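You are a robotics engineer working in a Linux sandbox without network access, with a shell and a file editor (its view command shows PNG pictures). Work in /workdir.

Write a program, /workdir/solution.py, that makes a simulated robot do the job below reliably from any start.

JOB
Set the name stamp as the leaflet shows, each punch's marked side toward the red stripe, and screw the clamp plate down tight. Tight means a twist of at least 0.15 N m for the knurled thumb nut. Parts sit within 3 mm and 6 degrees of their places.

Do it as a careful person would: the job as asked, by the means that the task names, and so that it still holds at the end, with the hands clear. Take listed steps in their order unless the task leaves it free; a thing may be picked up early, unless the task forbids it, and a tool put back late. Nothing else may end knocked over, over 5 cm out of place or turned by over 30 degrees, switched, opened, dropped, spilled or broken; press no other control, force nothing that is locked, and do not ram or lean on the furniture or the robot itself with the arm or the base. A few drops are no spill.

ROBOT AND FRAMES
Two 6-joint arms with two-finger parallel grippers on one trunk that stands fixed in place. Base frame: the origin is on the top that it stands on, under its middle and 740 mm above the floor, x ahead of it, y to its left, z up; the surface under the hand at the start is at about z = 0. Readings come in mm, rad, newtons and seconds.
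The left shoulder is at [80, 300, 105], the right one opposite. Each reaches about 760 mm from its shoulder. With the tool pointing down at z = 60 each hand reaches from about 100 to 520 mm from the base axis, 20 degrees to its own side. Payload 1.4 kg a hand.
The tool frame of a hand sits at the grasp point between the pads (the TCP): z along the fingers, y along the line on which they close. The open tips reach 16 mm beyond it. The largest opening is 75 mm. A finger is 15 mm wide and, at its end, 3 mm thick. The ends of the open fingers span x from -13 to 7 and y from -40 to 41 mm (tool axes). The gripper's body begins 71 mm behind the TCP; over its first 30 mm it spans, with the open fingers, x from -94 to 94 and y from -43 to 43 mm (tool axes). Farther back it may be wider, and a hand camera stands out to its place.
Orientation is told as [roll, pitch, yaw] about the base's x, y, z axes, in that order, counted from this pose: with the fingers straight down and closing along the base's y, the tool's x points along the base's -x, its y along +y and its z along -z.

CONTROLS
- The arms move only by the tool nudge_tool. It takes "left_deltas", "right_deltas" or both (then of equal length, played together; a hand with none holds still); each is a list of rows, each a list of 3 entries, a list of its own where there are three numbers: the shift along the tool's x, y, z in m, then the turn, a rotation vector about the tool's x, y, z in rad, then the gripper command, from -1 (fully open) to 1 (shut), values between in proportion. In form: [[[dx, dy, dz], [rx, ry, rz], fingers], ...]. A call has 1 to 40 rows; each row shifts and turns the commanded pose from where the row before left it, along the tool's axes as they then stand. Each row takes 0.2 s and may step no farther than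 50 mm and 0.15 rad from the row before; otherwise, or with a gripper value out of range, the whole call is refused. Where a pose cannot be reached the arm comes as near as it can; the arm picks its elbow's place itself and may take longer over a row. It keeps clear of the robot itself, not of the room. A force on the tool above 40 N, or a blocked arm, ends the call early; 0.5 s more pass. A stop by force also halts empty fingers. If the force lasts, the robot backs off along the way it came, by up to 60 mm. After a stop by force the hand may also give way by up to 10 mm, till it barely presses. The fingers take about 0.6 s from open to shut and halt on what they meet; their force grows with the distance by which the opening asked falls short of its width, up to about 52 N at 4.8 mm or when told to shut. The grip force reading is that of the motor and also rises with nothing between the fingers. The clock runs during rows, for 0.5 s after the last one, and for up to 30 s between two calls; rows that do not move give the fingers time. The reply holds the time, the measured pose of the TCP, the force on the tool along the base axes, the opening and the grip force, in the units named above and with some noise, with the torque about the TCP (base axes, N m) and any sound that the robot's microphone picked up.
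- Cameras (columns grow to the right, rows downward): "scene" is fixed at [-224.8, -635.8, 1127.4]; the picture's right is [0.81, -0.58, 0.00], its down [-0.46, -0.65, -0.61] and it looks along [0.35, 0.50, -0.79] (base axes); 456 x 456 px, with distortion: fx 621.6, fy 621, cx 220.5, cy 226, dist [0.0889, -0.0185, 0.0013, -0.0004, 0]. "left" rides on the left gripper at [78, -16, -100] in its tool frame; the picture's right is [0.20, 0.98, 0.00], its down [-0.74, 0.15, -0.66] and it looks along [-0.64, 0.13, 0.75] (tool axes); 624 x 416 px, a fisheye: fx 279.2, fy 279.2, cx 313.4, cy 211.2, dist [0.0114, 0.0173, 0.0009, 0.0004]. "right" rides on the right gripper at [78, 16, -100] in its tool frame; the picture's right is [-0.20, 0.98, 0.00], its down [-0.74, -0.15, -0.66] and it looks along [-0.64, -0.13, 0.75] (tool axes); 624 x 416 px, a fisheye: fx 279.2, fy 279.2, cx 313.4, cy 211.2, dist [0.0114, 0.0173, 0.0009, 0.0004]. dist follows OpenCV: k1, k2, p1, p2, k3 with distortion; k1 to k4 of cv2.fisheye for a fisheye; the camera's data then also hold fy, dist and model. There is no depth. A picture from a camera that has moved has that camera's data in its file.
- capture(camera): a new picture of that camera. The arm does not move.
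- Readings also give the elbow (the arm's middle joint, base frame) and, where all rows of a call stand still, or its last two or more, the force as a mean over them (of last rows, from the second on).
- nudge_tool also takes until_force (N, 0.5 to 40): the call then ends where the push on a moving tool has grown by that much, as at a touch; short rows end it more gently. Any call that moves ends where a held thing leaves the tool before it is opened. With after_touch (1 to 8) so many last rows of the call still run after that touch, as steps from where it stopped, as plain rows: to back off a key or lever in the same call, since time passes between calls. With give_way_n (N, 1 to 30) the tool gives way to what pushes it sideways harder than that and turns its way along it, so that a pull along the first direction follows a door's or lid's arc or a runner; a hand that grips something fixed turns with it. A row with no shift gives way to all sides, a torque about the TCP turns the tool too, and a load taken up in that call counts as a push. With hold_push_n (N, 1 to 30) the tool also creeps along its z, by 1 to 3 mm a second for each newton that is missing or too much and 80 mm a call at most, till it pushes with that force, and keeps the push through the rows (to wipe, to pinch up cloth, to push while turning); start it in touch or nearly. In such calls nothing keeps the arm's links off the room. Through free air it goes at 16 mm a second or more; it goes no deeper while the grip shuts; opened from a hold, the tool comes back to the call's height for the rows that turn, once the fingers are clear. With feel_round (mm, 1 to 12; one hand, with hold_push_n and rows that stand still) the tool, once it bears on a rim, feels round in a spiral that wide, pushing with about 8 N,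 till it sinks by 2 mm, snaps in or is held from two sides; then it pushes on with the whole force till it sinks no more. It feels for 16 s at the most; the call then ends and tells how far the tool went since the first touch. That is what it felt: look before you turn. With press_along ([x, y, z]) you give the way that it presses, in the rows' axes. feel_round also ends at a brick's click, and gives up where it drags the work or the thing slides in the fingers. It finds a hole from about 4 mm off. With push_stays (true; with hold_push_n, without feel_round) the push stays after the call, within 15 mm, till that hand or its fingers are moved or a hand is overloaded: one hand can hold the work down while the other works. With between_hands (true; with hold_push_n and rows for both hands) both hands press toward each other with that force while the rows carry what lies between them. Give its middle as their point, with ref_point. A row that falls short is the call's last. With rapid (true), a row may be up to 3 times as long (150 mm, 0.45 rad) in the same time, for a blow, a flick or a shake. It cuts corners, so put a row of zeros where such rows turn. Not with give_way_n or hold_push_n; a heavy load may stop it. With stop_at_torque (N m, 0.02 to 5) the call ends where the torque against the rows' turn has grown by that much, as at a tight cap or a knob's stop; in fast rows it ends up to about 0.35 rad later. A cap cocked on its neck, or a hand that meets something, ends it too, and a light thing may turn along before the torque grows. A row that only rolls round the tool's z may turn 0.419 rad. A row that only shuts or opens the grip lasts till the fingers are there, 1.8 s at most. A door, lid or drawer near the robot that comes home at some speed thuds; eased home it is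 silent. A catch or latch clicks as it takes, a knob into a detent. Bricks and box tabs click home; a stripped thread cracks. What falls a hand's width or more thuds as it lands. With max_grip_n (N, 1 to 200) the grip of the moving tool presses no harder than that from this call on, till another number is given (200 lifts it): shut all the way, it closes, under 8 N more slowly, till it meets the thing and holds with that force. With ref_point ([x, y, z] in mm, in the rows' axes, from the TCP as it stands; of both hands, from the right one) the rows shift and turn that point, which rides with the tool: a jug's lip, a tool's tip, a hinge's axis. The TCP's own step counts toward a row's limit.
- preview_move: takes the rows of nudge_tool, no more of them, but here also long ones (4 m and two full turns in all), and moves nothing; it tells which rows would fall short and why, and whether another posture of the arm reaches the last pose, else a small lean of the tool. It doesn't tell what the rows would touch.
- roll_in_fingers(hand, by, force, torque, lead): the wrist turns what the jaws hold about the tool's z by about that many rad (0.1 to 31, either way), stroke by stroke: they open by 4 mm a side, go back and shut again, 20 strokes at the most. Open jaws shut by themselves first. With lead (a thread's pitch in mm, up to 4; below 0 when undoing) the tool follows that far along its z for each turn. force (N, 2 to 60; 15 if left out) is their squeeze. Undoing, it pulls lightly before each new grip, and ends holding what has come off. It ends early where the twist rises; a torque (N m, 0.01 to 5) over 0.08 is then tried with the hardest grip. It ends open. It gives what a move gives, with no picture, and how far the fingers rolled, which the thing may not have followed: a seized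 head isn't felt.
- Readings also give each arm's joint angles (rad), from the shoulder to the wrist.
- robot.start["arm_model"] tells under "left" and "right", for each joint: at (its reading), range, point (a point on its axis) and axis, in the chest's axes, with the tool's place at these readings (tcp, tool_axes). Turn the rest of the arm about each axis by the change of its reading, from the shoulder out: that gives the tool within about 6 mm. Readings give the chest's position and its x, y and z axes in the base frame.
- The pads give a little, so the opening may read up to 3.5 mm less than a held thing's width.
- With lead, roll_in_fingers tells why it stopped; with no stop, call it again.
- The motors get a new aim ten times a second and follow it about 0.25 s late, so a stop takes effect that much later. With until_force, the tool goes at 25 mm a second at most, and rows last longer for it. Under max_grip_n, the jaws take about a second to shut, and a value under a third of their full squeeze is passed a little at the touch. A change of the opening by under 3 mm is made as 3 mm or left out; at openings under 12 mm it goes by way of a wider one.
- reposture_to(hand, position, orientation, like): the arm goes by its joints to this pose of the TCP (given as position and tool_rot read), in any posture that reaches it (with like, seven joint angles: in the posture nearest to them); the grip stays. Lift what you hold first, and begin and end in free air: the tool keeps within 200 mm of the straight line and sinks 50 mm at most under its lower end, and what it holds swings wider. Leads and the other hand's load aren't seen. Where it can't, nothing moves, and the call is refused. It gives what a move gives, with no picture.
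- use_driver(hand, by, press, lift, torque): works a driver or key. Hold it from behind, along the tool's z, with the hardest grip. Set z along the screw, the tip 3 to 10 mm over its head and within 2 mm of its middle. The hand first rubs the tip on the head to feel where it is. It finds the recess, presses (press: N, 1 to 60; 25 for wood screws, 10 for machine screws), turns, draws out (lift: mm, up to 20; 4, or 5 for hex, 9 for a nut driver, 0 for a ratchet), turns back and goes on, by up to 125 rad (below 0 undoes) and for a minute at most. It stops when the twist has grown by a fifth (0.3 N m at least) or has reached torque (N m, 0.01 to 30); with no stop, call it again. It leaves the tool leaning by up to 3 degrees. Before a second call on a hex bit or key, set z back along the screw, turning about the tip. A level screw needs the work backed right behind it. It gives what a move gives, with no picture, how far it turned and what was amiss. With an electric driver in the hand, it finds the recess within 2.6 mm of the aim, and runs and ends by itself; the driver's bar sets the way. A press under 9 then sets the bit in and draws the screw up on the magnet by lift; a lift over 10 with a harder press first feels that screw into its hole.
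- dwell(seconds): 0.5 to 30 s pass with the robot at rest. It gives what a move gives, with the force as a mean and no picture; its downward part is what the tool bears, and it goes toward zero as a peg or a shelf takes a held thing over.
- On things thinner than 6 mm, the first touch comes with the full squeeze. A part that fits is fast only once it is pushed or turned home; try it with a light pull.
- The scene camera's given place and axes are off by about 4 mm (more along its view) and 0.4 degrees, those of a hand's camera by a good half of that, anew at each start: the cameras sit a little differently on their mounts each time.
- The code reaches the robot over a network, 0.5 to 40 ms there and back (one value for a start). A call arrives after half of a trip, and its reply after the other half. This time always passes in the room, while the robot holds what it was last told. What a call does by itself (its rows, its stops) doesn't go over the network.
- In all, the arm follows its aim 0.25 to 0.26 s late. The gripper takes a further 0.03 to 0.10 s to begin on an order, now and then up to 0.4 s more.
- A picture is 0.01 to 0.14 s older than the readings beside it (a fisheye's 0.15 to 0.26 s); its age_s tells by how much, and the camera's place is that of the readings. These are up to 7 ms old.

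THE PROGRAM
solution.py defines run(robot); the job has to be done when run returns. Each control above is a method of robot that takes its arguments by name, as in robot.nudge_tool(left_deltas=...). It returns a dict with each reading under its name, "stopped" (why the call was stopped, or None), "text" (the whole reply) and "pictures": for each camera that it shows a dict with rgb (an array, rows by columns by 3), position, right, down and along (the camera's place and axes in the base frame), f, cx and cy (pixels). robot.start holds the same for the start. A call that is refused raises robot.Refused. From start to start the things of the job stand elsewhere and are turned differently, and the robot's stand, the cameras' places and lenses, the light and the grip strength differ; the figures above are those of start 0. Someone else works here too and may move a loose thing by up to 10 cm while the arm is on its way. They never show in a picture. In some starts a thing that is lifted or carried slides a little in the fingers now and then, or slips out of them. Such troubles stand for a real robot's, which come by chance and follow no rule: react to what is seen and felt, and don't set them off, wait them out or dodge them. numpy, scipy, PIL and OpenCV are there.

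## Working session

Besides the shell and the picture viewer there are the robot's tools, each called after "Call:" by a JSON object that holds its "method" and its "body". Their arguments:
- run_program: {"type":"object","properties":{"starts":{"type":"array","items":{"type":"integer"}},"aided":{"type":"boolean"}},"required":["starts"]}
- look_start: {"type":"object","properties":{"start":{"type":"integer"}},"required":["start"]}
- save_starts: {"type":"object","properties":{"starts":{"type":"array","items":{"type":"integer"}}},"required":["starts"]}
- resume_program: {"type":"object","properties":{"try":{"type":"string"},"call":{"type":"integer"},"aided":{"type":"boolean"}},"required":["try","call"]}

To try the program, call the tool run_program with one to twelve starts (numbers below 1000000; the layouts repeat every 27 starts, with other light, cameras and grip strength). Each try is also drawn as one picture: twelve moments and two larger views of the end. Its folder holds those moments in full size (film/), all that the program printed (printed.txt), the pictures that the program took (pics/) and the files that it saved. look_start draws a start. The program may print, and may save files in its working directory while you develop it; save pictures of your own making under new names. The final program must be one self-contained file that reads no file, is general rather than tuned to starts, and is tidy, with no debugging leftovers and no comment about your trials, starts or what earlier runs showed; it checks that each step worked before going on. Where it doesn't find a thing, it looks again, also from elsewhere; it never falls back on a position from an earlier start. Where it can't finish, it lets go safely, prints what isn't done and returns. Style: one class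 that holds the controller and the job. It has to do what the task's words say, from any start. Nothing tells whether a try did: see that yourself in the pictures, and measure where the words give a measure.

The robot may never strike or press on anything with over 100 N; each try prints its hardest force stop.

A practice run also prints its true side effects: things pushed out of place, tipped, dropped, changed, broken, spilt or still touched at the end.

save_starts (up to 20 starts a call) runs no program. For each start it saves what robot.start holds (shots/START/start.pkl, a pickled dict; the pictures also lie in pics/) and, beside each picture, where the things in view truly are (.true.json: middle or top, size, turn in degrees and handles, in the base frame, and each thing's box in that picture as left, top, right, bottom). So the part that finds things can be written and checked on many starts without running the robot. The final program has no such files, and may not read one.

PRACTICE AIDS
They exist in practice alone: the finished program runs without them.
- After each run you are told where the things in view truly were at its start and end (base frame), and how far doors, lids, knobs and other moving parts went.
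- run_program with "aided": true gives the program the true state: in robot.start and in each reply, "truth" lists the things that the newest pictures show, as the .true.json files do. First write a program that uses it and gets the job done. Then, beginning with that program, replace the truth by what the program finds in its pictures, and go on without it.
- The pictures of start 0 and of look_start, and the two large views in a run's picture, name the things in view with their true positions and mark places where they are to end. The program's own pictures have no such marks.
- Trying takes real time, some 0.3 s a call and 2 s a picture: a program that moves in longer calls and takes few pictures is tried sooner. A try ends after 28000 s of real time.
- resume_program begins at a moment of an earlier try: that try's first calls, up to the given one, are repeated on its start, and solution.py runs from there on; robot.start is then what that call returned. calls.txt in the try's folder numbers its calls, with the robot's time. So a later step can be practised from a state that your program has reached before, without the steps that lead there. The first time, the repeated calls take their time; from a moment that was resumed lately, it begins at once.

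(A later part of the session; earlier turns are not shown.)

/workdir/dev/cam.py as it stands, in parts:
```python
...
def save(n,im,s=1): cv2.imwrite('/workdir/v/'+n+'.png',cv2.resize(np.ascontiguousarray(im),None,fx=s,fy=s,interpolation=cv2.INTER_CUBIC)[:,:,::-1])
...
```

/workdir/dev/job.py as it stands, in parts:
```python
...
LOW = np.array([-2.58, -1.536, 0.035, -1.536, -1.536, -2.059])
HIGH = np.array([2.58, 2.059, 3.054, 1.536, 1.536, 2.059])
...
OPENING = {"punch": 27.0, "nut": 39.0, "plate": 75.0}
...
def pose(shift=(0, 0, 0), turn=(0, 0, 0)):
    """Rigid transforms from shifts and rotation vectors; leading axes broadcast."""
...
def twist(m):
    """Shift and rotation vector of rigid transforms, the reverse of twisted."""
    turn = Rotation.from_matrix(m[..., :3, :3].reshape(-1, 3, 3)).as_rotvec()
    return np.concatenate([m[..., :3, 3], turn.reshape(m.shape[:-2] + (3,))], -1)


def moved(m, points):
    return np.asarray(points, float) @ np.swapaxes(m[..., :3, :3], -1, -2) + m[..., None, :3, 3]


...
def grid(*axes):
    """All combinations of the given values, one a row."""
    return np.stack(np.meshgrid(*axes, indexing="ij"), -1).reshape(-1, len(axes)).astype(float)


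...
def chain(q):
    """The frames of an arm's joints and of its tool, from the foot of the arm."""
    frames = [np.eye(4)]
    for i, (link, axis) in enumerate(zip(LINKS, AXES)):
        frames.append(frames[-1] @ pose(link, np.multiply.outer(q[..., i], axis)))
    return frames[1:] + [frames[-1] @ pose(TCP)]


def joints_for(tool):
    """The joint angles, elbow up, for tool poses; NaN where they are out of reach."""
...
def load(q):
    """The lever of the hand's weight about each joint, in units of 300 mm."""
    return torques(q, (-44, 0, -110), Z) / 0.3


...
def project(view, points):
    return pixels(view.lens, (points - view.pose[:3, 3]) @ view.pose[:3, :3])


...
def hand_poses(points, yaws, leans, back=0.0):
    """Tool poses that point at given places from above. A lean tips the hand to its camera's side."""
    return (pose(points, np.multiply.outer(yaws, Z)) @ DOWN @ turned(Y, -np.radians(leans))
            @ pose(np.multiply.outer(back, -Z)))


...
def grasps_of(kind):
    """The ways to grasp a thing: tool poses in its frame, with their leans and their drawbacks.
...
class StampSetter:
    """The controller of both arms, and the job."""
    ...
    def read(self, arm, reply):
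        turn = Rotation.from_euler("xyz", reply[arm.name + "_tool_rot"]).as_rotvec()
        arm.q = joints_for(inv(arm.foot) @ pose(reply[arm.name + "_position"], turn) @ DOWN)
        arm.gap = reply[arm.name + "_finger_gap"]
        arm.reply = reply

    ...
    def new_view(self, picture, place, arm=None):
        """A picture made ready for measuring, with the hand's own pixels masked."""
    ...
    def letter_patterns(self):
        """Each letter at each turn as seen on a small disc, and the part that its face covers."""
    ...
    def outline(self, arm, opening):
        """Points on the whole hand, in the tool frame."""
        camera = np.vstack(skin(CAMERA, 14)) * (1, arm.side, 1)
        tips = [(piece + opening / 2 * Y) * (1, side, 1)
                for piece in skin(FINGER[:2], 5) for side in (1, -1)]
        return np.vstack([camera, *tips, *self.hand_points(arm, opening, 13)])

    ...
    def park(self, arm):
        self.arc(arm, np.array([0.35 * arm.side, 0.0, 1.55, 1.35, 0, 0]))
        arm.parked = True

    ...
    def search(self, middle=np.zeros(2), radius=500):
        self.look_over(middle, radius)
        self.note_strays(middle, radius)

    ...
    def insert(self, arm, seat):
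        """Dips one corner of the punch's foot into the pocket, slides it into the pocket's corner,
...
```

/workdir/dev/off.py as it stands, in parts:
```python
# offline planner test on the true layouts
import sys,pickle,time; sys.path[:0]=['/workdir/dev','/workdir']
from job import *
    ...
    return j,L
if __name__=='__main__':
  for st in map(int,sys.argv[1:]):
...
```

Call:
{"method": "run_program", "body": {"starts": [1,14], "aided": true}}

```text
start 1: the program ran to its end; ended at 663 s after 340 calls; force stops 0; side effects: none; picture: runs/015_start1/film.png
truly, at the start (base frame, mm): letter punch middle [184.0, -231.0, 25.0], turned 152.0 degrees; letter punch middle [267.0, 23.0, 25.0], turned -75.0 degrees; letter punch middle [118.0, 195.0, 16.0], turned -99.0 degrees; letter punch middle [390.0, 223.0, 25.0], turned -118.0 degrees; letter punch middle [158.0, 16.0, 25.0], turned -155.0 degrees; letter punch middle [266.0, 123.0, 25.0], turned -116.0 degrees; letter punch middle [347.0, -215.0, 25.0], turned 158.0 degrees; letter punch middle [340.0, 395.0, 25.0], turned 104.0 degrees; letter punch middle [389.0, -51.0, 25.0], turned -162.0 degrees; letter punch middle [240.0, 458.0, 25.0], turned 69.0 degrees; letter punch middle [397.0, 115.0, 25.0], turned -47.0 degrees; letter punch middle [179.0, -79.0, 25.0], turned -161.0 degrees; letter punch middle [398.0, -110.0, 25.0], turned 76.0 degrees; clamp plate middle [210.0, 100.0, 22.0], turned -90.0 degrees; knurled thumb nut middle [428.0, 273.0, 14.0], turned 11.0 degrees; knurled thumb nut middle [403.0, 63.0, 14.0], turned -179.0 degrees
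truly, at the end (base frame, mm): letter punch middle [408.0, 3.0, 25.0], turned 180.0 degrees; letter punch middle [267.0, 23.0, 25.0], turned -75.0 degrees; letter punch middle [118.0, 195.0, 16.0], turned -99.0 degrees; letter punch middle [390.0, 223.0, 25.0], turned -118.0 degrees; letter punch middle [158.0, 16.0, 25.0], turned -155.0 degrees; letter punch middle [266.0, 123.0, 25.0], turned -116.0 degrees; letter punch middle [347.0, -215.0, 25.0], turned 158.0 degrees; letter punch middle [340.0, 395.0, 25.0], turned 104.0 degrees; letter punch middle [389.0, -51.0, 25.0], turned -162.0 degrees; letter punch middle [240.0, 458.0, 25.0], turned 69.0 degrees; letter punch middle [397.0, 115.0, 25.0], turned -47.0 degrees; letter punch middle [179.0, -79.0, 25.0], turned -161.0 degrees; letter punch middle [398.0, -110.0, 25.0], turned 76.0 degrees; clamp plate middle [210.0, 100.0, 22.0], turned -90.0 degrees; knurled thumb nut middle [428.0, 273.0, 14.0], turned 11.0 degrees; knurled thumb nut middle [403.0, 63.0, 14.0], turned -179.0 degrees
Trouble with the survey of the table: the left arm was stopped: None.
Trouble with the survey of the table: the left arm was stopped: None.
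Trouble with the survey of the table: the left arm was stopped: None.
Trouble with the survey of the table: the left arm was stopped: None.
Trouble with punch 1 of line 1: the punch is no longer where it was seen.
Trouble with punch 1 of line 1: the punch has slid in the fingers.
Trouble with punch 1 of line 1: the punch has slid in the fingers.
Trouble with punch 1 of line 1: the punch has slid in the fingers.
Trouble with punch 1 of line 1: the punch is no longer where it was seen.
Trouble with punch 1 of line 1: the punch has slid in the fingers.
Trouble with punch 1 of line 1: the punch has slid in the fingers.
Trouble with punch 1 of line 1: the punch has slid in the fingers.
Not done: punch 1 of line 1, punch 2 of line 1, punch 3 of line 1, punch 4 of line 1, punch 5 of line 1, punch 6 of line 1, punch 7 of line 1, punch 8 of line 1, punch 1 of line 2, punch 2 of line 2, punch 3 of line 2, punch 4 of line 2, punch 5 of line 2, the clamp plate, the left nut, the right nut.

start 14: the program ran to its end; ended at 476 s after 256 calls; force stops 0; side effects: none; picture: runs/015_start14/film.png
truly, at the start (base frame, mm): letter punch middle [102.0, -179.0, 8.0], turned 69.0 degrees; letter punch middle [375.0, 191.0, 25.0], turned 150.0 degrees; letter punch middle [93.0, 130.0, 8.0], turned -134.0 degrees; letter punch middle [376.0, 233.0, 25.0], turned -172.0 degrees; letter punch middle [169.0, -242.0, 25.0], turned -65.0 degrees; letter punch middle [391.0, 74.0, 25.0], turned -170.0 degrees; letter punch middle [361.0, -343.0, 25.0], turned 134.0 degrees; letter punch middle [269.0, 315.0, 25.0], turned 81.0 degrees; letter punch middle [265.0, 30.0, 25.0], turned 116.0 degrees; letter punch middle [105.0, 191.0, 8.0], turned 76.0 degrees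; letter punch middle [418.0, 209.0, 25.0], turned 16.0 degrees; letter punch middle [101.0, -105.0, 8.0], turned -91.0 degrees; letter punch middle [427.0, -126.0, 25.0], turned 115.0 degrees; clamp plate middle [210.0, 0.0, 22.0], turned -90.0 degrees; knurled thumb nut middle [442.0, 140.0, 14.0], turned 154.0 degrees; knurled thumb nut middle [429.0, -200.0, 14.0], turned 86.0 degrees
truly, at the end (base frame, mm): letter punch middle [102.0, -179.0, 8.0], turned 69.0 degrees; letter punch middle [375.0, 191.0, 25.0], turned 150.0 degrees; letter punch middle [93.0, 130.0, 8.0], turned -134.0 degrees; letter punch middle [376.0, 233.0, 25.0], turned -172.0 degrees; letter punch middle [391.0, 74.0, 25.0], turned -170.0 degrees; letter punch middle [361.0, -343.0, 25.0], turned 134.0 degrees; letter punch middle [269.0, 315.0, 25.0], turned 81.0 degrees; letter punch middle [265.0, 30.0, 25.0], turned 116.0 degrees; letter punch middle [105.0, 191.0, 8.0], turned 76.0 degrees; letter punch middle [418.0, 209.0, 25.0], turned 16.0 degrees; letter punch middle [101.0, -105.0, 8.0], turned -91.0 degrees; letter punch middle [427.0, -126.0, 25.0], turned 115.0 degrees; clamp plate middle [210.0, 0.0, 22.0], turned -90.0 degrees; knurled thumb nut middle [442.0, 140.0, 14.0], turned 154.0 degrees; knurled thumb nut middle [429.0, -200.0, 14.0], turned 86.0 degrees; spare punch middle [276.0, -276.0, 25.0], turned -85.0 degrees
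Trouble with the survey of the table: there is no clear way for the hand.
Trouble with the survey of the table: the right arm was stopped: None.
Trouble with the survey of the table: the right arm was stopped: None.
Trouble with the survey of the table: the right arm was stopped: None.
Trouble with the survey of the table: the right arm was stopped: None.
Trouble with the survey of the table: there is no clear way for the hand.
Trouble with the survey of the table: the right arm was stopped: None.
Trouble with the survey of the table: there is no clear way for the hand.
Not done: the survey of the table, punch 1 of line 1, punch 2 of line 1, punch 3 of line 1, punch 4 of line 1, punch 5 of line 1, punch 6 of line 1, punch 7 of line 1, punch 8 of line 1, punch 1 of line 2, punch 2 of line 2, punch 3 of line 2, punch 4 of line 2, punch 5 of line 2, the clamp plate, the left nut, the right nut.
```

```bash
cd /workdir; cut -c1-330 runs/015_start1/log.txt | head -70; echo; cut -c1-330 runs/015_start14/log.txt | head -30
```

```text
0 0 == the survey of the table real 0 cpu 1
7 14    view left sure 0.95 135 [-7.52  3.33  0.75 -0.03 -2.37 -0.72]
9 18    view left sure 0.99 374 [ 4.79 -2.57 -2.   -0.44  0.52 -0.14]
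30 62   !! left hand out of reach, approached as far as the arm can: row 13 (row 13: the arm would meet the robot's body; short by 4.0 mm and 0.017 rad)
30 62 TROUBLE the survey of the table the left arm was stopped: None
65 133    view right sure 1.00 37 [-4.62  3.96  4.34 -0.28  0.76 -1.5 ]
67 136    view right sure 0.93 351 [ 0.35 -6.07  0.27 -0.79  1.2   0.11]
70 142 leaflet [203.3 -20. ] -1.492256510455152
70 142 strays punch [([-234.0, -303.0], 68), ([-240.0, 297.0], 44), ([-205.0, 243.0], 16), ([-10.0, -70.0], 34)]
72 151   examine punch [-234. -303.    7.] 4 match 1.00 [-240.39 -309.76   10.42] [ 0.99 -0.02 -0.16] [0.08 0.09 0.09 0.08] [0.07 0.09 0.09 0.08]
74 157   examine punch [-227.55 -310.01    8.39] 4 match 1.00 [-242.44 -310.11   10.42] [ 0.99 -0.02 -0.16] [0.08 0.1  0.1  0.07] [0.08 0.1  0.1  0.07]
75 163   !! left hand out of reach, approached as far as the arm can: row 25 (row 25: the arm would meet the robot's body; short by 12.0 mm and 0.035 rad)
75 163 TROUBLE the survey of the table the left arm was stopped: None
115 244 leaflet [203.3 -22. ] -1.492256510455152
115 244 strays punch [([-238.0, 297.0], 52), ([-205.0, 244.0], 20), ([-9.0, -71.0], 42)]
117 248   examine punch [-238.  297.    7.] 4 match 0.56 [-225.89  287.6    10.42] [-0.99  0.01 -0.16] [0.04 0.04 0.04 0.02] [0.04 0.03 0.04 0.02]
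119 251    view left sure 0.64 198 [ 0.39  0.56 -0.02  0.   -0.03  0.29]
119 251   examine punch [-238.73  287.71    8.39] 4 match 0.79 [-239.39  287.29   10.42] [ 0.99  0.07 -0.16] [0.05 0.06 0.07 0.03] [0.05 0.06 0.06 0.03]
120 255   !! left hand out of reach, approached as far as the arm can: row 9 (row 9: the arm would meet the robot's body; short by 6.0 mm and 0.122 rad)
120 255 TROUBLE the survey of the table the left arm was stopped: None
156 328 leaflet [203.3 -20. ] -1.492256510455152
156 328 strays punch [([-243.0, 295.0], 32), ([-199.0, 270.0], 68), ([-51.0, -105.0], 24), ([-49.0, -67.0], 76), ([-49.0, -13.0], 68), ([-11.0, -70.0], 129)]
159 336   examine punch [-243.  295.    7.] 4 match 0.46 [-240.33  288.07    7.5 ] [-0.99 -0.14  0.  ] [ 0.    0.02  0.02 -0.  ] [ 0.    0.02  0.02 -0.  ]
161 339   examine punch [-253.2   286.22    7.5 ] 4 match 1.00 [-221.41  287.89   10.42] [-0.99  0.03 -0.16] [0.08 0.09 0.1  0.06] [0.07 0.08 0.08 0.04]
163 342   examine punch [-199.  270.    7.] 4 match 0.76 [-212.98  263.6     7.5 ] [0.15 0.99 0.  ] [0.04 0.06 0.06 0.05] [0.04 0.05 0.06 0.04]
164 344   !! left hand out of reach, approached as far as the arm can: row 3 (row 3: the arm would meet the robot's body; short by 1.0 mm and 0.07 rad)
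164 344 TROUBLE the survey of the table the left arm was stopped: None
204 424 leaflet [203.3 -20. ] -1.492256510455152
204 424 strays punch [([-214.0, 297.0], 20), ([-205.0, 266.0], 108), ([-10.0, -71.0], 39)]
206 428   examine punch [-205.  266.    7.] 4 match 0.92 [-214.29  266.02    7.5 ] [0.1  0.99 0.  ] [0.06 0.08 0.08 0.06] [0.06 0.06 0.07 0.06]
208 432   examine punch [-212.95  278.96    7.5 ] 4 match 1.00 [-213.65  265.67    7.5 ] [0.09 1.   0.  ] [0.09 0.1  0.1  0.08] [0.09 0.1  0.1  0.07]
210 437   examine punch [-10.1  -70.82  16.2 ] 4 match 0.19 [ 19.24 -77.16  19.62] [-0.84  0.52 -0.16] [0. 0. 0. 0.] [0. 0. 0. 0.]
212 440   examine punch [  8.29 -70.45  17.59] 4 match 0.13 [ 18.35 -79.13  19.62] [-0.74  0.65 -0.16] [0. 0. 0. 0.] [0. 0. 0. 0.]
212 440 strays nut [([108.0, -37.0], 134), ([134.0, 174.0], 139)]
212 440   examine nut [108.16 -36.88  16.2 ] 4 match 0.95 [104.04 -37.32  17.13] [ 0.64 -0.05  0.77] [-0.02  0.05  0.04] [-0.02  0.04  0.04]
214 445   examine nut [107.47 -37.61  21.23] 4 match 0.94 [103.95 -37.44  17.13] [ 0.64 -0.    0.77] [-0.05  0.04 -0.01] [-0.05  0.01 -0.01]
214 445   examine nut [133.64 173.58  16.2 ] 4 match 0.91 [126.59 170.35  21.53] [0.84 0.54 0.  ] [-0.04  0.05  0.05] [-0.04  0.03  0.04]
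216 448   examine nut [131.08 173.25  21.53] 4 match 0.92 [128.73 172.21  17.13] [0.64 0.08 0.77] [-0.06  0.02 -0.01] [-0.06  0.   -0.01]
216 448   mark S [-28.89  23.  ] 1 0.027
216 448   mark H [  52.15 -314.84] -1 0.282
216 448   mark S [ 102.99 -209.45] 1 0.026
216 448 things [('A', [45, 295], 104, np.float64(0.98)), ('A', [102, 15], -47, np.float64(0.99)), ('I', [-28, -77], 105, np.float64(0.99)), ('V', [-177, 95], -99, np.float64(0.99)), ('S', [-29, 23], -116, np.float64(0.98)), ('K', [-19, -276], -85, np.float64(0.98)), ('E', [-19, -180], -84, np.float64(0.98)), ('A', [-137, -84], -
216 448 == punch 1 of line 1 real 407 cpu 79
216 448   plan D [-111. -331.] 3.0 direct right 20.0 0.0
219 456    measure punch D [-0.65  0.03  0.    0.    0.    7.27] -0.07
219 456 TROUBLE punch 1 of line 1 the punch is no longer where it was seen
225 464 strays punch []
225 464 strays nut []
225 464 things [('A', [45, 295], 104, np.float64(0.98)), ('A', [102, 15], -47, np.float64(0.99)), ('I', [-28, -77], 105, np.float64(0.99)), ('V', [-177, 95], -99, np.float64(0.99)), ('S', [-29, 23], -116, np.float64(0.98)), ('K', [-19, -276], -85, np.float64(0.98)), ('E', [-19, -180], -84, np.float64(0.98)), ('A', [-137, -84], -
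225 464   plan D [-111. -331.] 3.0 direct right 20.0 0.0
227 469    measure punch D [ 2.05  1.14  0.    0.    0.   -0.51] 0.95
228 472    at grasp [-0.6   0.26 -0.6  -0.16 -0.2  -0.12]
229 473    holds 11.0 [-0.53  0.35 -0.52 -0.12 -0.2  -0.02]
230 473    measure punch D [ 1.12 -0.63  0.    0.   -0.   -0.  ] 0.49
233 480    measure punch D [ 1.25 -0.09 -0.   -0.    0.   -4.26] 0.63
233 480 TROUBLE punch 1 of line 1 the punch has slid in the fingers
238 490    put [-1.31 -0.61 -0.32]
240 494   plan D [111. -97.] 4.1 direct right 20.0 1.5
242 496    measure punch D [-1.46 -0.01  0.    0.    0.    0.33] 0.97
248 503    at grasp [-0.58  1.68 -0.14 -0.04 -0.05 -0.21]
249 504    holds 11.0 [-0.55  1.88 -0.04 -0.04 -0.05 -0.21]
250 504    measure punch D [  1.05  -0.84  -0.    -0.    -0.   -38.57] 0.36
253 511    measure punch D [ 2.48 -0.38 -0.   -0.    0.   -2.08] 0.58
253 511 TROUBLE punch 1 of line 1 the punch has slid in the fingers
258 521    put [-1.56  0.8   0.3 ]
260 525   plan D [110. -95.] 6.0 direct right 30.0 0.0
262 527    measure punch D [-0.14  0.68  0.    0.    0.   -0.83] 0.79
264 530    at grasp [ 0.14 -0.18  0.23 -0.16 -0.29 -0.04]
265 531    holds 11.0 [-0.02 -0.26  0.56 -0.05 -0.29 -0.04]
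266 531    measure punch D [ 5.99 -2.4  -0.    0.    0.   51.67] -0.13

0 0 == the survey of the table real 0 cpu 1
7 14    view right sure 0.77 75 [-9.71 -6.85  5.83 -1.74  2.02  0.54]
9 17    view right sure 0.88 380 [ 8.49 -9.16 -4.35  0.12  0.09  0.19]
11 19    view right sure 1.00 421 [-3.79  4.36  0.86  0.1  -0.39 -0.1 ]
13 25    view right UNSURE 0.49 36 [ 1.78 -0.59 -2.08 -0.14 -0.14  0.03]
15 27    view right sure 0.55 46 [ 1.97  2.41 -2.51 -0.1  -0.4  -0.28]
22 46    view left sure 1.00 106 [10.49 11.49  3.78  0.6  -2.28  0.38]
28 54 TROUBLE the survey of the table there is no clear way for the hand
33 67    view right sure 0.84 125 [-17.09   2.25   4.29  -0.87   0.52   0.4 ]
39 77    view right UNSURE 0.17 11 [-1.6   0.44 -0.82  0.   -0.25 -0.17]
41 79    view right UNSURE 0.00 0 [0. 0. 0. 0. 0. 0.]
43 81    view right UNSURE 0.37 25 [-3.41 -1.36  0.82  0.22 -0.75 -0.67]
45 84    view right UNSURE 0.00 0 [0. 0. 0. 0. 0. 0.]
47 86    view right sure 0.80 280 [ 3.38  4.   -1.65 -0.02 -1.22 -0.36]
49 89    view right UNSURE 0.00 0 [0. 0. 0. 0. 0. 0.]
51 91    view right UNSURE 0.02 1 [-0.04  0.06  0.02  0.   -0.01 -0.03]
53 94    view right UNSURE 0.00 0 [0. 0. 0. 0. 0. 0.]
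55 96    view right UNSURE 0.27 16 [-0.9  -1.09 -0.04  0.32 -0.51 -0.52]
56 99   !! right hand out of reach, approached as far as the arm can: row 10 (row 10: the arm would meet the robot's body; short by 3.0 mm and 0.07 rad)
56 99 TROUBLE the survey of the table the right arm was stopped: None
62 109    view right UNSURE 0.50 36 [-1.63  0.8   0.15  0.19 -0.6  -0.27]
72 123    view right UNSURE 0.00 0 [0. 0. 0. 0. 0. 0.]
74 125    view right UNSURE 0.00 0 [0. 0. 0. 0. 0. 0.]
76 128    view right UNSURE 0.34 31 [-0.59  1.75  0.45 -0.03 -0.43 -0.5 ]
78 130    view right sure 0.56 63 [-1.86  1.56  1.   -0.23 -0.34 -0.32]
82 140    view right UNSURE 0.43 43 [-0.31 -1.11 -0.39  0.16 -0.22 -0.32]
83 143   !! right hand out of reach, approached as far as the arm can: row 6 (row 6: the arm would meet the robot's body; short by 6.0 mm and 0.087 rad)
83 143 TROUBLE the survey of the table the right arm was stopped: None
106 190    view right sure 0.58 57 [-1.18  1.65 -2.43  0.56 -0.02 -0.33]
108 192    view right UNSURE 0.40 25 [-1.53  0.02 -0.58  0.01 -0.03 -0.05]
```

```bash
cd /workdir && ls runs/015_start1/pics | sed -n 7,14p; cat runs/015_start1/pics/008_left.json | head -c 900; cat > dev/vw.py <<'EOF'
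import sys,pickle,glob,json,time; sys.path[:0]=['/workdir/dev','/workdir']
from job import *
import cam
from PIL import Image
np.set_printoptions(precision=2,suppress=True,linewidth=220)
class Q(StampSetter):
    def say(s,*a): print(*a)
def load_views(run):
    out={}; f=open(f'/workdir/runs/{run}/views.pkl','rb')
    while True:
        try: r=pickle.load(f); out[r[0]]=r
        except EOFError: return out
def picture(run,n,name):
    f=f'/workdir/runs/{run}/pics/%03d_{name}'%(n+1); p=json.load(open(f+'.json')); p['rgb']=np.array(Image.open(f+'.png').convert('RGB')); return p
def state(run,k=None):
    fs=sorted(glob.glob(f'/workdir/runs/{run}/ck_*')); f=fs[-1 if k is None else k]
    j=Q.__new__(Q); j.__dict__.update(pickle.load(open(f,'rb'))); j.patterns=j.letter_patterns(); j.grasps={k:grasps_of(k) for k in OPENING}; j.views=[]; j.rec=load_views(run); j.run=run; return j
def view(j,n):
    _,name,place,tool,gap,truth,base=j.rec[n]; arm=j.arms[name=='right']; arm.gap=gap
    v=j.new_view(picture(j.run,n,name),place,arm); v.tool,v.truth,v.arm,v.n=tool,truth,arm,n; return v
def crop(v,at,r=45,s=3,pts=(),img=None,text=None):
    u=project(v,np.array([at],float))[0].round().astype(int) if len(at)==3 else np.array(at); u=np.clip(u,0,(623,415))
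    im=(255*(v.lens['rgb']/255.)**.7).astype(np.uint8) if img is None else img
    if im.ndim==2: im=np.dstack([np.clip(im,0,255).astype(np.uint8)]*3)
    im=np.pad(im,((r,r),(r,r),(0,0)))[u[1]:u[1]+2*r,u[0]:u[0]+2*r]; im=cv2.resize(im,None,fx=s,fy=s,interpolation=cv2.INTER_CUBIC)
    for P,c in zip(pts,((255,0,0),(0,255,255),(255,255,0))):
        for q in (project(v,P)-u+r+.5)*s: cv2.circle(im,tuple(np.clip(q,-999,9999).astype(int)),0 if s<4 else 1,c,-1)
    cv2.putText(im,text or str(v.n),(3,14),0,.5,(255,255,0),1); return im
def whole(v,pts=(),s=1):
    im=cv2.resize((255*(v.lens['rgb']/255.)**.7).astype(np.uint8),None,fx=s,fy=s,interpolation=cv2.INTER_AREA)
    for P,c in zip(pts,((255,0,0),(0,255,255),(255,255,0))):
        for q in project(v,P)*s: cv2.circle(im,tuple(np.clip(q,-999,9999).astype(int)),0,c,-1)
    cv2.putText(im,str(v.n),(3,14),0,.5,(255,255,0),1); return im
if __name__=='__main__':
    j=state(sys.argv[1]); ns=[n for n in j.rec if any((int(a.split('-')[0])<=n<=int(a.split('-')[-1])) for a in sys.argv[4:])]
    if sys.argv[2]=='tip': cam.save('a',cam.grid([crop(v,moved(v.tool,[10*Z])[0],70,2) for v in (view(j,n) for n in ns)],int(sys.argv[3])))
    else: cam.save('a',cam.grid([whole(view(j,n),s=float(sys.argv[2])) for n in ns],int(sys.argv[3])))
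EOF
python3 - <<'EOF'
import sys; sys.path.insert(0,'/workdir/dev')
from vw import *
j=state('015_start1'); ims=[]
for n in (219,227,230,233,250,262,266):
    v=view(j,n); ims.append(crop(v,moved(v.tool,[10*Z])[0],60,3))
v=view(j,230); ims.append(crop(v,moved(v.tool,[10*Z])[0],60,3,img=v.clear*v.channels[0]*2))
cam.save('a',cam.grid(ims,4))
EOF
```

```text
006_scene.json
006_scene.png
009_left.json
009_left.png
011_left.json
011_left.png
014_left.json
014_left.pngcat: runs/015_start1/pics/008_left.json: No such file or directory
Traceback (most recent call last):
  File "<stdin>", line 5, in <module>
  File "/workdir/dev/vw.py", line 20, in view
    v=j.new_view(picture(j.run,n,name),place,arm); v.tool,v.truth,v.arm,v.n=tool,truth,arm,n; return v
                 ~~~~~~~^^^^^^^^^^^^^^
  File "/workdir/dev/vw.py", line 14, in picture
    f=f'/workdir/runs/{run}/pics/%03d_{name}'%(n+1); p=json.load(open(f+'.json')); p['rgb']=np.array(Image.open(f+'.png').convert('RGB')); return p
                                                                 ~~~~^^^^^^^^^^^
FileNotFoundError: [Errno 2] No such file or directory: '/workdir/runs/015_start1/pics/220_right.json'
```

View /workdir/v/a.png

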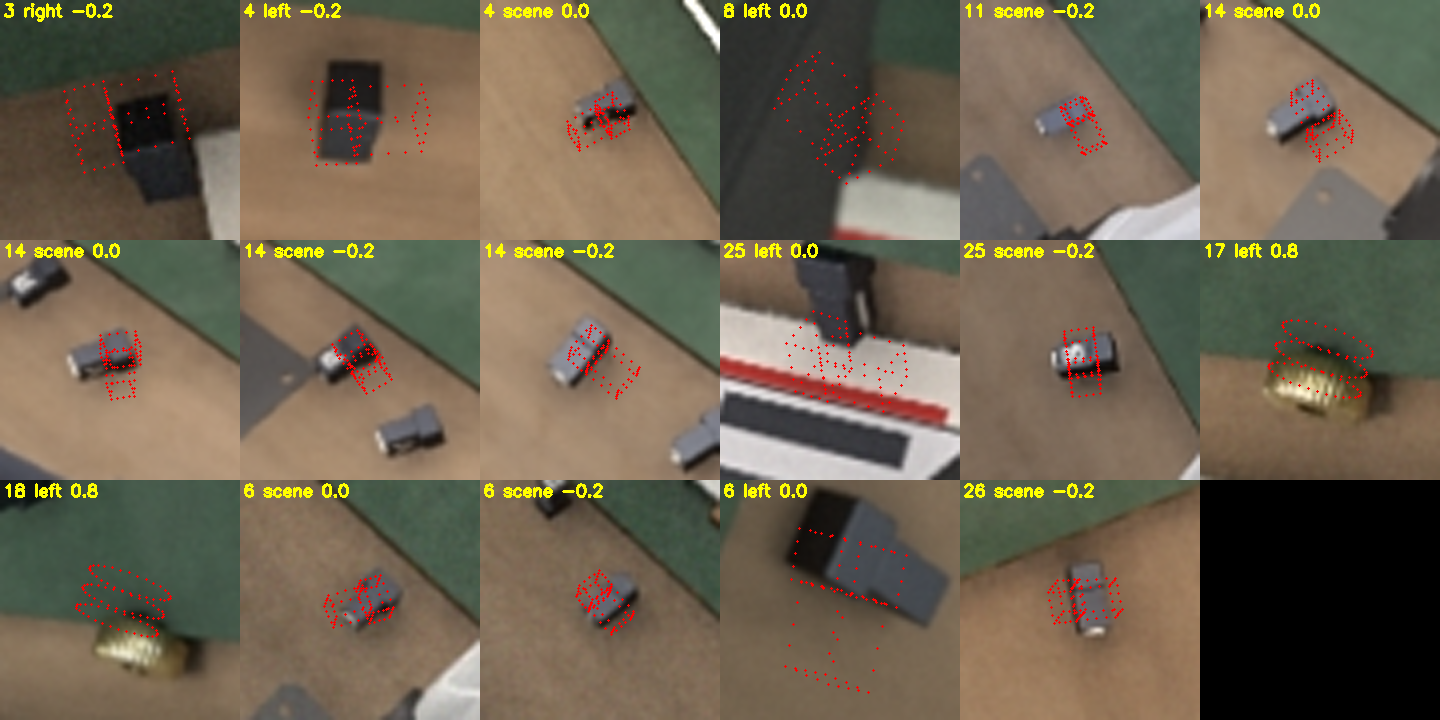

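```bash
cd /workdir && python3 - <<'EOF'
p='dev/vw.py'; s=open(p).read()
s=s.replace("""    f=f'/workdir/runs/{run}/pics/%03d_{name}'%(n+1); p=""","""    caps=[int(l.split()[0]) for l in open(f'/workdir/runs/{run}/calls.txt') if 'capture' in l]
    fs=sorted((f for f in glob.glob(f'/workdir/runs/{run}/pics/*.png') if not f.split('/')[-1].startswith('000')),key=lambda f:int(f.split('/')[-1].split('_')[0]))
    f=fs[caps.index(n)-len(caps)][:-4]; assert f.endswith(name),(f,len(fs),len(caps)); p=""")
open(p,'w').write(s)
EOF
python3 - <<'EOF'
import sys; sys.path.insert(0,'/workdir/dev')
from vw import *
j=state('015_start1'); ims=[]
for n in (219,227,230,233,250,262,266):
    v=view(j,n); ims.append(crop(v,moved(v.tool,[10*Z])[0],60,3))
v=view(j,230); ims.append(crop(v,moved(v.tool,[10*Z])[0],60,3,img=v.clear*v.channels[0]*2))
cam.save('b',cam.grid(ims,4))
EOF
```

```text
(no output)
```

View /workdir/v/b.png

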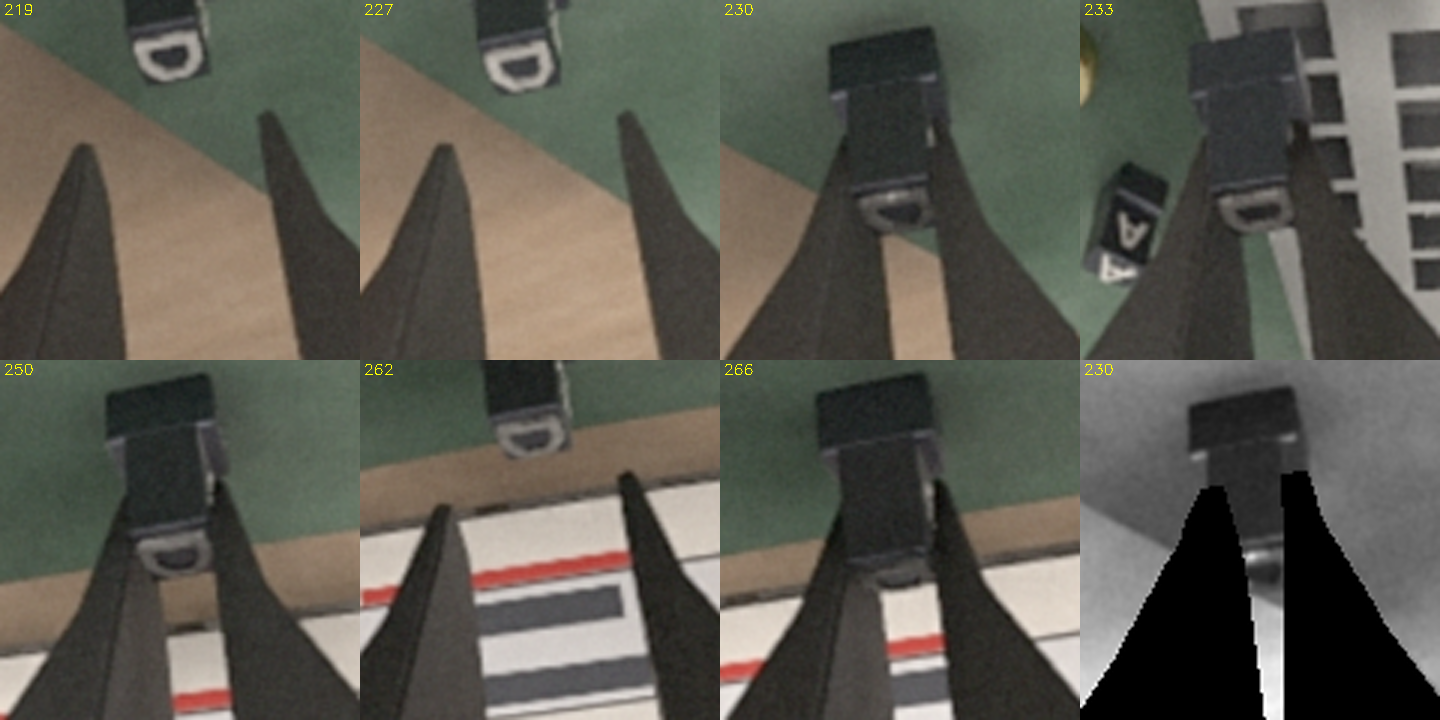

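```bash
cd /workdir && cat > solution.py <<'EOF'
import sys,pickle,os; sys.path.insert(0,'/workdir/dev')
from job import *
def run(robot):
    s=StampSetter(robot); s.say=lambda *a:None
    k=int(os.getcwd().split('start')[-1]); rng=np.random.default_rng(k); arm=s.arms[k%2]; out=[]
    s.base=pose((-320,0,0)); s.leaflet.pose=pose((400,0,0))
    for a in s.arms: s.park(a)
    while len(out)<450:
        p=np.array([rng.uniform(60,260),arm.side*rng.uniform(-200,480),rng.uniform(10,140)])
        tool=hand_poses(p,rng.uniform(0,6.28),rng.uniform(-45,45)); q=joints_for(inv(arm.foot)@tool)
        if not ((q>LOW+.1)&(q<HIGH-.1)).all() or q[2]<.6: continue
        hi=joints_for(inv(arm.foot)@pose((0,0,60))@tool)
        path=np.linspace(arm.aim,q,14); path[:,1]-=.3*np.sin(np.linspace(0,np.pi,14))
        T=chain(path)[-1]; rows=[[(x[:3]/1000).tolist(),x[3:].tolist(),0.3] for x in twist(inv(T[:-1])@T[1:])]
        try: r=robot.preview_move(**{arm.name+'_deltas':rows}); out.append((arm.side,q,r['text']))
        except robot.Refused as e: out.append((arm.side,q,'REF '+str(e)))
    pickle.dump(out,open('prev.pkl','wb'))
EOF
```

```text
(no output)
```

Call:
{"method": "run_program", "body": {"starts": [0,1,2,5], "aided": true}}

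```text
start 0: the program ran to its end; ended at 22 s after 454 calls; force stops 0; side effects: none; picture: runs/016_start0/film.png
truly, at the start (base frame, mm): letter punch middle [223.0, -336.0, 25.0], turned -54.0 degrees; letter punch middle [398.0, 201.0, 25.0], turned -53.0 degrees; letter punch middle [160.0, 103.0, 16.0], turned -21.0 degrees; letter punch middle [318.0, 99.0, 25.0], turned 90.0 degrees; letter punch middle [342.0, 156.0, 25.0], turned 174.0 degrees; letter punch middle [493.0, -276.0, 25.0], turned 100.0 degrees; letter punch middle [437.0, 258.0, 25.0], turned -17.0 degrees; letter punch middle [444.0, 96.0, 25.0], turned 41.0 degrees; letter punch middle [236.0, 225.0, 25.0], turned 177.0 degrees; letter punch middle [477.0, -12.0, 25.0], turned -133.0 degrees; letter punch middle [165.0, -53.0, 16.0], turned -60.0 degrees; letter punch middle [442.0, 15.0, 25.0], turned -61.0 degrees; clamp plate middle [260.0, 0.0, 22.0], turned -90.0 degrees; knurled thumb nut middle [488.0, 32.0, 14.0], turned 168.0 degrees; knurled thumb nut middle [467.0, -143.0, 14.0], turned 55.0 degrees; spare punch middle [326.0, -276.0, 25.0], turned -85.0 degrees
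truly, at the end (base frame, mm): letter punch middle [223.0, -336.0, 25.0], turned -54.0 degrees; letter punch middle [398.0, 201.0, 25.0], turned -53.0 degrees; letter punch middle [160.0, 103.0, 16.0], turned -21.0 degrees; letter punch middle [318.0, 99.0, 25.0], turned 90.0 degrees; letter punch middle [170.0, -259.0, 16.0], turned -154.0 degrees; letter punch middle [342.0, 156.0, 25.0], turned 174.0 degrees; letter punch middle [493.0, -276.0, 25.0], turned 100.0 degrees; letter punch middle [437.0, 258.0, 25.0], turned -17.0 degrees; letter punch middle [444.0, 96.0, 25.0], turned 41.0 degrees; letter punch middle [236.0, 225.0, 25.0], turned 177.0 degrees; letter punch middle [477.0, -12.0, 25.0], turned -133.0 degrees; letter punch middle [165.0, -53.0, 16.0], turned -60.0 degrees; letter punch middle [442.0, 15.0, 25.0], turned -61.0 degrees; clamp plate middle [260.0, 0.0, 22.0], turned -90.0 degrees; knurled thumb nut middle [488.0, 32.0, 14.0], turned 168.0 degrees; knurled thumb nut middle [467.0, -143.0, 14.0], turned 55.0 degrees

start 1: the program ran to its end; ended at 18 s after 454 calls; force stops 0; side effects: none; picture: runs/016_start1/film.png
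truly, at the start (base frame, mm): letter punch middle [184.0, -231.0, 25.0], turned 152.0 degrees; letter punch middle [267.0, 23.0, 25.0], turned -75.0 degrees; letter punch middle [118.0, 195.0, 16.0], turned -99.0 degrees; letter punch middle [390.0, 223.0, 25.0], turned -118.0 degrees; letter punch middle [158.0, 16.0, 25.0], turned -155.0 degrees; letter punch middle [266.0, 123.0, 25.0], turned -116.0 degrees; letter punch middle [347.0, -215.0, 25.0], turned 158.0 degrees; letter punch middle [340.0, 395.0, 25.0], turned 104.0 degrees; letter punch middle [389.0, -51.0, 25.0], turned -162.0 degrees; letter punch middle [240.0, 458.0, 25.0], turned 69.0 degrees; letter punch middle [397.0, 115.0, 25.0], turned -47.0 degrees; letter punch middle [179.0, -79.0, 25.0], turned -161.0 degrees; letter punch middle [398.0, -110.0, 25.0], turned 76.0 degrees; clamp plate middle [210.0, 100.0, 22.0], turned -90.0 degrees; knurled thumb nut middle [428.0, 273.0, 14.0], turned 11.0 degrees; knurled thumb nut middle [403.0, 63.0, 14.0], turned -179.0 degrees
truly, at the end (base frame, mm): letter punch middle [267.0, 23.0, 25.0], turned -75.0 degrees; letter punch middle [118.0, 195.0, 16.0], turned -99.0 degrees; letter punch middle [390.0, 223.0, 25.0], turned -118.0 degrees; letter punch middle [158.0, 16.0, 25.0], turned -155.0 degrees; letter punch middle [266.0, 123.0, 25.0], turned -116.0 degrees; letter punch middle [347.0, -215.0, 25.0], turned 158.0 degrees; letter punch middle [340.0, 395.0, 25.0], turned 104.0 degrees; letter punch middle [389.0, -51.0, 25.0], turned -162.0 degrees; letter punch middle [240.0, 458.0, 25.0], turned 69.0 degrees; letter punch middle [397.0, 115.0, 25.0], turned -47.0 degrees; letter punch middle [179.0, -79.0, 25.0], turned -161.0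 degrees; letter punch middle [398.0, -110.0, 25.0], turned 76.0 degrees; clamp plate middle [210.0, 100.0, 22.0], turned -90.0 degrees; knurled thumb nut middle [428.0, 273.0, 14.0], turned 11.0 degrees; knurled thumb nut middle [403.0, 63.0, 14.0], turned -179.0 degrees; spare punch middle [276.0, -176.0, 25.0], turned -85.0 degrees

start 2: the program ran to its end; ended at 16 s after 454 calls; force stops 0; side effects: none; picture: runs/016_start2/film.png
truly, at the start (base frame, mm): letter punch middle [204.0, -73.0, 25.0], turned 13.0 degrees; letter punch middle [314.0, 264.0, 25.0], turned -55.0 degrees; letter punch middle [158.0, 193.0, 8.0], turned 92.0 degrees; letter punch middle [494.0, 241.0, 25.0], turned 166.0 degrees; letter punch middle [227.0, -270.0, 25.0], turned 56.0 degrees; letter punch middle [460.0, -23.0, 25.0], turned -34.0 degrees; letter punch middle [371.0, -288.0, 25.0], turned 97.0 degrees; letter punch middle [420.0, 375.0, 25.0], turned 105.0 degrees; letter punch middle [437.0, 87.0, 25.0], turned -53.0 degrees; letter punch middle [210.0, 344.0, 25.0], turned -158.0 degrees; letter punch middle [316.0, 56.0, 25.0], turned 135.0 degrees; letter punch middle [254.0, -316.0, 25.0], turned 120.0 degrees; letter punch middle [472.0, 152.0, 25.0], turned -139.0 degrees; clamp plate middle [260.0, 50.0, 22.0], turned -90.0 degrees; knurled thumb nut middle [419.0, 222.0, 14.0], turned 158.0 degrees; knurled thumb nut middle [464.0, -95.0, 14.0], turned -18.0 degrees
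truly, at the end (base frame, mm): letter punch middle [204.0, -73.0, 25.0], turned 13.0 degrees; letter punch middle [314.0, 264.0, 25.0], turned -55.0 degrees; letter punch middle [158.0, 193.0, 8.0], turned 92.0 degrees; letter punch middle [494.0, 241.0, 25.0], turned 166.0 degrees; letter punch middle [227.0, -270.0, 25.0], turned 56.0 degrees; letter punch middle [460.0, -23.0, 25.0], turned -34.0 degrees; letter punch middle [371.0, -288.0, 25.0], turned 97.0 degrees; letter punch middle [420.0, 375.0, 25.0], turned 105.0 degrees; letter punch middle [437.0, 87.0, 25.0], turned -53.0 degrees; letter punch middle [210.0, 344.0, 25.0], turned -158.0 degrees; letter punch middle [316.0, 56.0, 25.0], turned 135.0 degrees; letter punch middle [254.0, -316.0, 25.0], turned 120.0 degrees; letter punch middle [472.0, 152.0, 25.0], turned -139.0 degrees; clamp plate middle [260.0, 50.0, 22.0], turned -90.0 degrees; knurled thumb nut middle [419.0, 222.0, 14.0], turned 158.0 degrees; knurled thumb nut middle [464.0, -95.0, 14.0], turned -18.0 degrees

start 5: the program ran to its end; ended at 18 s after 454 calls; force stops 0; side effects: none; picture: runs/016_start5/film.png
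truly, at the start (base frame, mm): letter punch middle [273.0, -303.0, 25.0], turned 136.0 degrees; letter punch middle [497.0, 277.0, 25.0], turned -146.0 degrees; letter punch middle [188.0, 40.0, 25.0], turned 15.0 degrees; letter punch middle [432.0, 57.0, 25.0], turned -131.0 degrees; letter punch middle [194.0, -96.0, 25.0], turned 67.0 degrees; letter punch middle [470.0, 42.0, 25.0], turned -44.0 degrees; letter punch middle [419.0, -206.0, 25.0], turned -115.0 degrees; letter punch middle [373.0, 334.0, 25.0], turned 35.0 degrees; letter punch middle [504.0, -157.0, 25.0], turned -28.0 degrees; letter punch middle [237.0, 359.0, 25.0], turned -112.0 degrees; letter punch middle [400.0, 250.0, 25.0], turned -129.0 degrees; letter punch middle [255.0, -179.0, 25.0], turned -39.0 degrees; letter punch middle [478.0, -83.0, 25.0], turned -27.0 degrees; clamp plate middle [260.0, 50.0, 22.0], turned -90.0 degrees; knurled thumb nut middle [479.0, 87.0, 14.0], turned -168.0 degrees; knurled thumb nut middle [465.0, -39.0, 14.0], turned -2.0 degrees
truly, at the end (base frame, mm): letter punch middle [273.0, -303.0, 25.0], turned 136.0 degrees; letter punch middle [497.0, 277.0, 25.0], turned -146.0 degrees; letter punch middle [188.0, 40.0, 25.0], turned 15.0 degrees; letter punch middle [432.0, 57.0, 25.0], turned -131.0 degrees; letter punch middle [194.0, -96.0, 25.0], turned 67.0 degrees; letter punch middle [470.0, 42.0, 25.0], turned -44.0 degrees; letter punch middle [419.0, -206.0, 25.0], turned -115.0 degrees; letter punch middle [373.0, 334.0, 25.0], turned 35.0 degrees; letter punch middle [504.0, -157.0, 25.0], turned -28.0 degrees; letter punch middle [237.0, 359.0, 25.0], turned -112.0 degrees; letter punch middle [400.0, 250.0, 25.0], turned -129.0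 degrees; letter punch middle [255.0, -179.0, 25.0], turned -39.0 degrees; letter punch middle [478.0, -83.0, 25.0], turned -27.0 degrees; clamp plate middle [260.0, 50.0, 22.0], turned -90.0 degrees; knurled thumb nut middle [479.0, 87.0, 14.0], turned -168.0 degrees; knurled thumb nut middle [465.0, -39.0, 14.0], turned -2.0 degrees
```

```bash
cd /workdir && cat > dev/t11.py <<'EOF'
from vw import *
import re,collections
D=[x for f in glob.glob('runs/016*/prev.pkl') for x in pickle.load(open(f,'rb'))]
C=collections.Counter(re.sub(r'[-\d.]+','#',t)[:260] for s,q,t in D)
for k,n in C.most_common(6): print(n,repr(k))
print([t for s,q,t in D if 'body' in t][:2])
EOF
python3 dev/t11.py
```

```text
1361 'every row is in reach'
80 "right hand would fall short: row # (row #: the arm would meet the robot's body; short by # mm and # rad; no clear posture reaches the last pose from here; it does with the tool turned by [#, #, #] rad about the base axes)"
73 "left hand would fall short: row # (row #: the arm would meet the robot's body; short by # mm and # rad; no clear posture reaches the last pose from here; it does with the tool turned by [#, #, #] rad about the base axes)"
32 "right hand would fall short: row #, #, # (row #: the arm would meet the robot's body; short by # mm and # rad; no clear posture reaches the last pose from here)"
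29 "left hand would fall short: row #, #, # (row #: the arm would meet the robot's body; short by # mm and # rad; no clear posture reaches the last pose from here)"
27 "left hand would fall short: row #, # (row #: the arm would meet the robot's body; short by # mm and # rad; no clear posture reaches the last pose from here)"
["left hand would fall short: row 13 (row 13: the arm would meet the robot's body; short by 11.0 mm and 0.035 rad; no clear posture reaches the last pose from here; it does with the tool turned by [-0.262, 0.035, -0.052] rad about the base axes)", "left hand would fall short: row 10, 11, 12, 13 (row 10: the arm would meet the robot's body; short by 19.0 mm and 0.209 rad; no clear posture reaches the last pose from here)"]
```

```bash
cd /workdir && cat > dev/t11.py <<'EOF'
from vw import *
import re,collections
D=[x for f in glob.glob('runs/016*/prev.pkl') for x in pickle.load(open(f,'rb'))]
bad=np.array([bool(re.search(r'row [\d, ]*13 \(',t)) for s,q,t in D]); mid=np.array(['short' in t for s,q,t in D])&~bad
print(len(D),bad.sum(),mid.sum(),sum('body' not in t and 'short' in t for s,q,t in D))
side=np.array([s for s,q,t in D]); q=np.array([q for s,q,t in D])
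j=state('015_start1'); F=chain(q); foot=pose(np.c_[60+0*side,300*side,0*side])
H=np.array([moved(F[-1][i],OUT[int(side[i]<0)]) for OUT in [[j.outline(a,26) for a in j.arms]] for i in range(len(D))])   # in the foot frame
def seg(P,a,b):
    t=np.clip(((P-a[:,None])*(b-a)[:,None]).sum(-1)/((b-a)**2).sum(-1)[:,None],0,1); return norm(P-a[:,None]-t[...,None]*(b-a)[:,None],axis=-1).min(1)
z=np.zeros((len(D),3)); sh,el,wr=F[1][:,:3,3],F[2][:,:3,3],F[3][:,:3,3]; j5=F[4][:,:3,3]
own=seg(H,z,z+[0,0,105]); upper=seg(H,sh,el); fore=seg(H[:, :],el,el+(wr-el)*.6)
M=-foot[:,:3,3]; mast=seg(H,M,M+[0,0,600]); mfoot=seg(H,M,M+[0,0,60])
link=np.concatenate([np.linspace(a,b,8).swapaxes(0,1) for a,b in((el,wr),(wr,j5))],1); lm=seg(link,M,M+[0,0,900]); lo=seg(link,z,z+[0,0,105])
feat=dict(own=own,upper=upper,mast=mast,mfoot=mfoot,lm=lm,lo=lo,q2=-q[:,2]*100,fore=fore)
left=~mid
for it in range(6):
    best=None
    for k,f in feat.items():
        for th in np.percentile(f[left],np.arange(.2,30,.2)):
            m=left&(f<th); sc=(bad&m).sum()-3*(~bad&m).sum()
            if best is None or sc>best[0]: best=sc,k,th,(bad&m).sum(),(~bad&m).sum()
    print(best,'left bad',(left&bad).sum()); left&=feat[best[1]]>=best[2]
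ims=[]
for a,b in(('own','upper'),('mast','lm'),('mast','mfoot')):
    im=np.full((400,400,3),255,np.uint8); o=(np.minimum(mast,lm-30)>80) if a=='own' else (np.minimum(own,upper)>110)
    for g in range(0,200,20): cv2.line(im,(2*g,0),(2*g,400),(220,)*3); cv2.line(im,(0,2*g),(400,2*g),(220,)*3)
    for x,y,c in zip(feat[a][o&~mid],feat[b][o&~mid],bad[o&~mid]): cv2.circle(im,(int(2*x),int(2*y)),2,(255,0,0) if c else (0,150,0),-1)
    ims.append(im)
cam.save('a',cam.grid(ims,3))
EOF
python3 dev/t11.py
```

```text
1800 439 0 4
(np.int64(226), 'upper', np.float64(41.66937157302678), np.int64(232), np.int64(2)) left bad 439
(np.int64(38), 'mfoot', np.float64(37.024881160570416), np.int64(38), np.int64(0)) left bad 207
(np.int64(4), 'own', np.float64(50.78471060543967), np.int64(4), np.int64(0)) left bad 169
(np.int64(0), 'upper', np.float64(41.92134872733495), np.int64(3), np.int64(1)) left bad 165
(np.int64(0), 'upper', np.float64(42.77209648022151), np.int64(3), np.int64(1)) left bad 162
(np.int64(-1), 'mfoot', np.float64(41.55987824936048), np.int64(5), np.int64(2)) left bad 159
```

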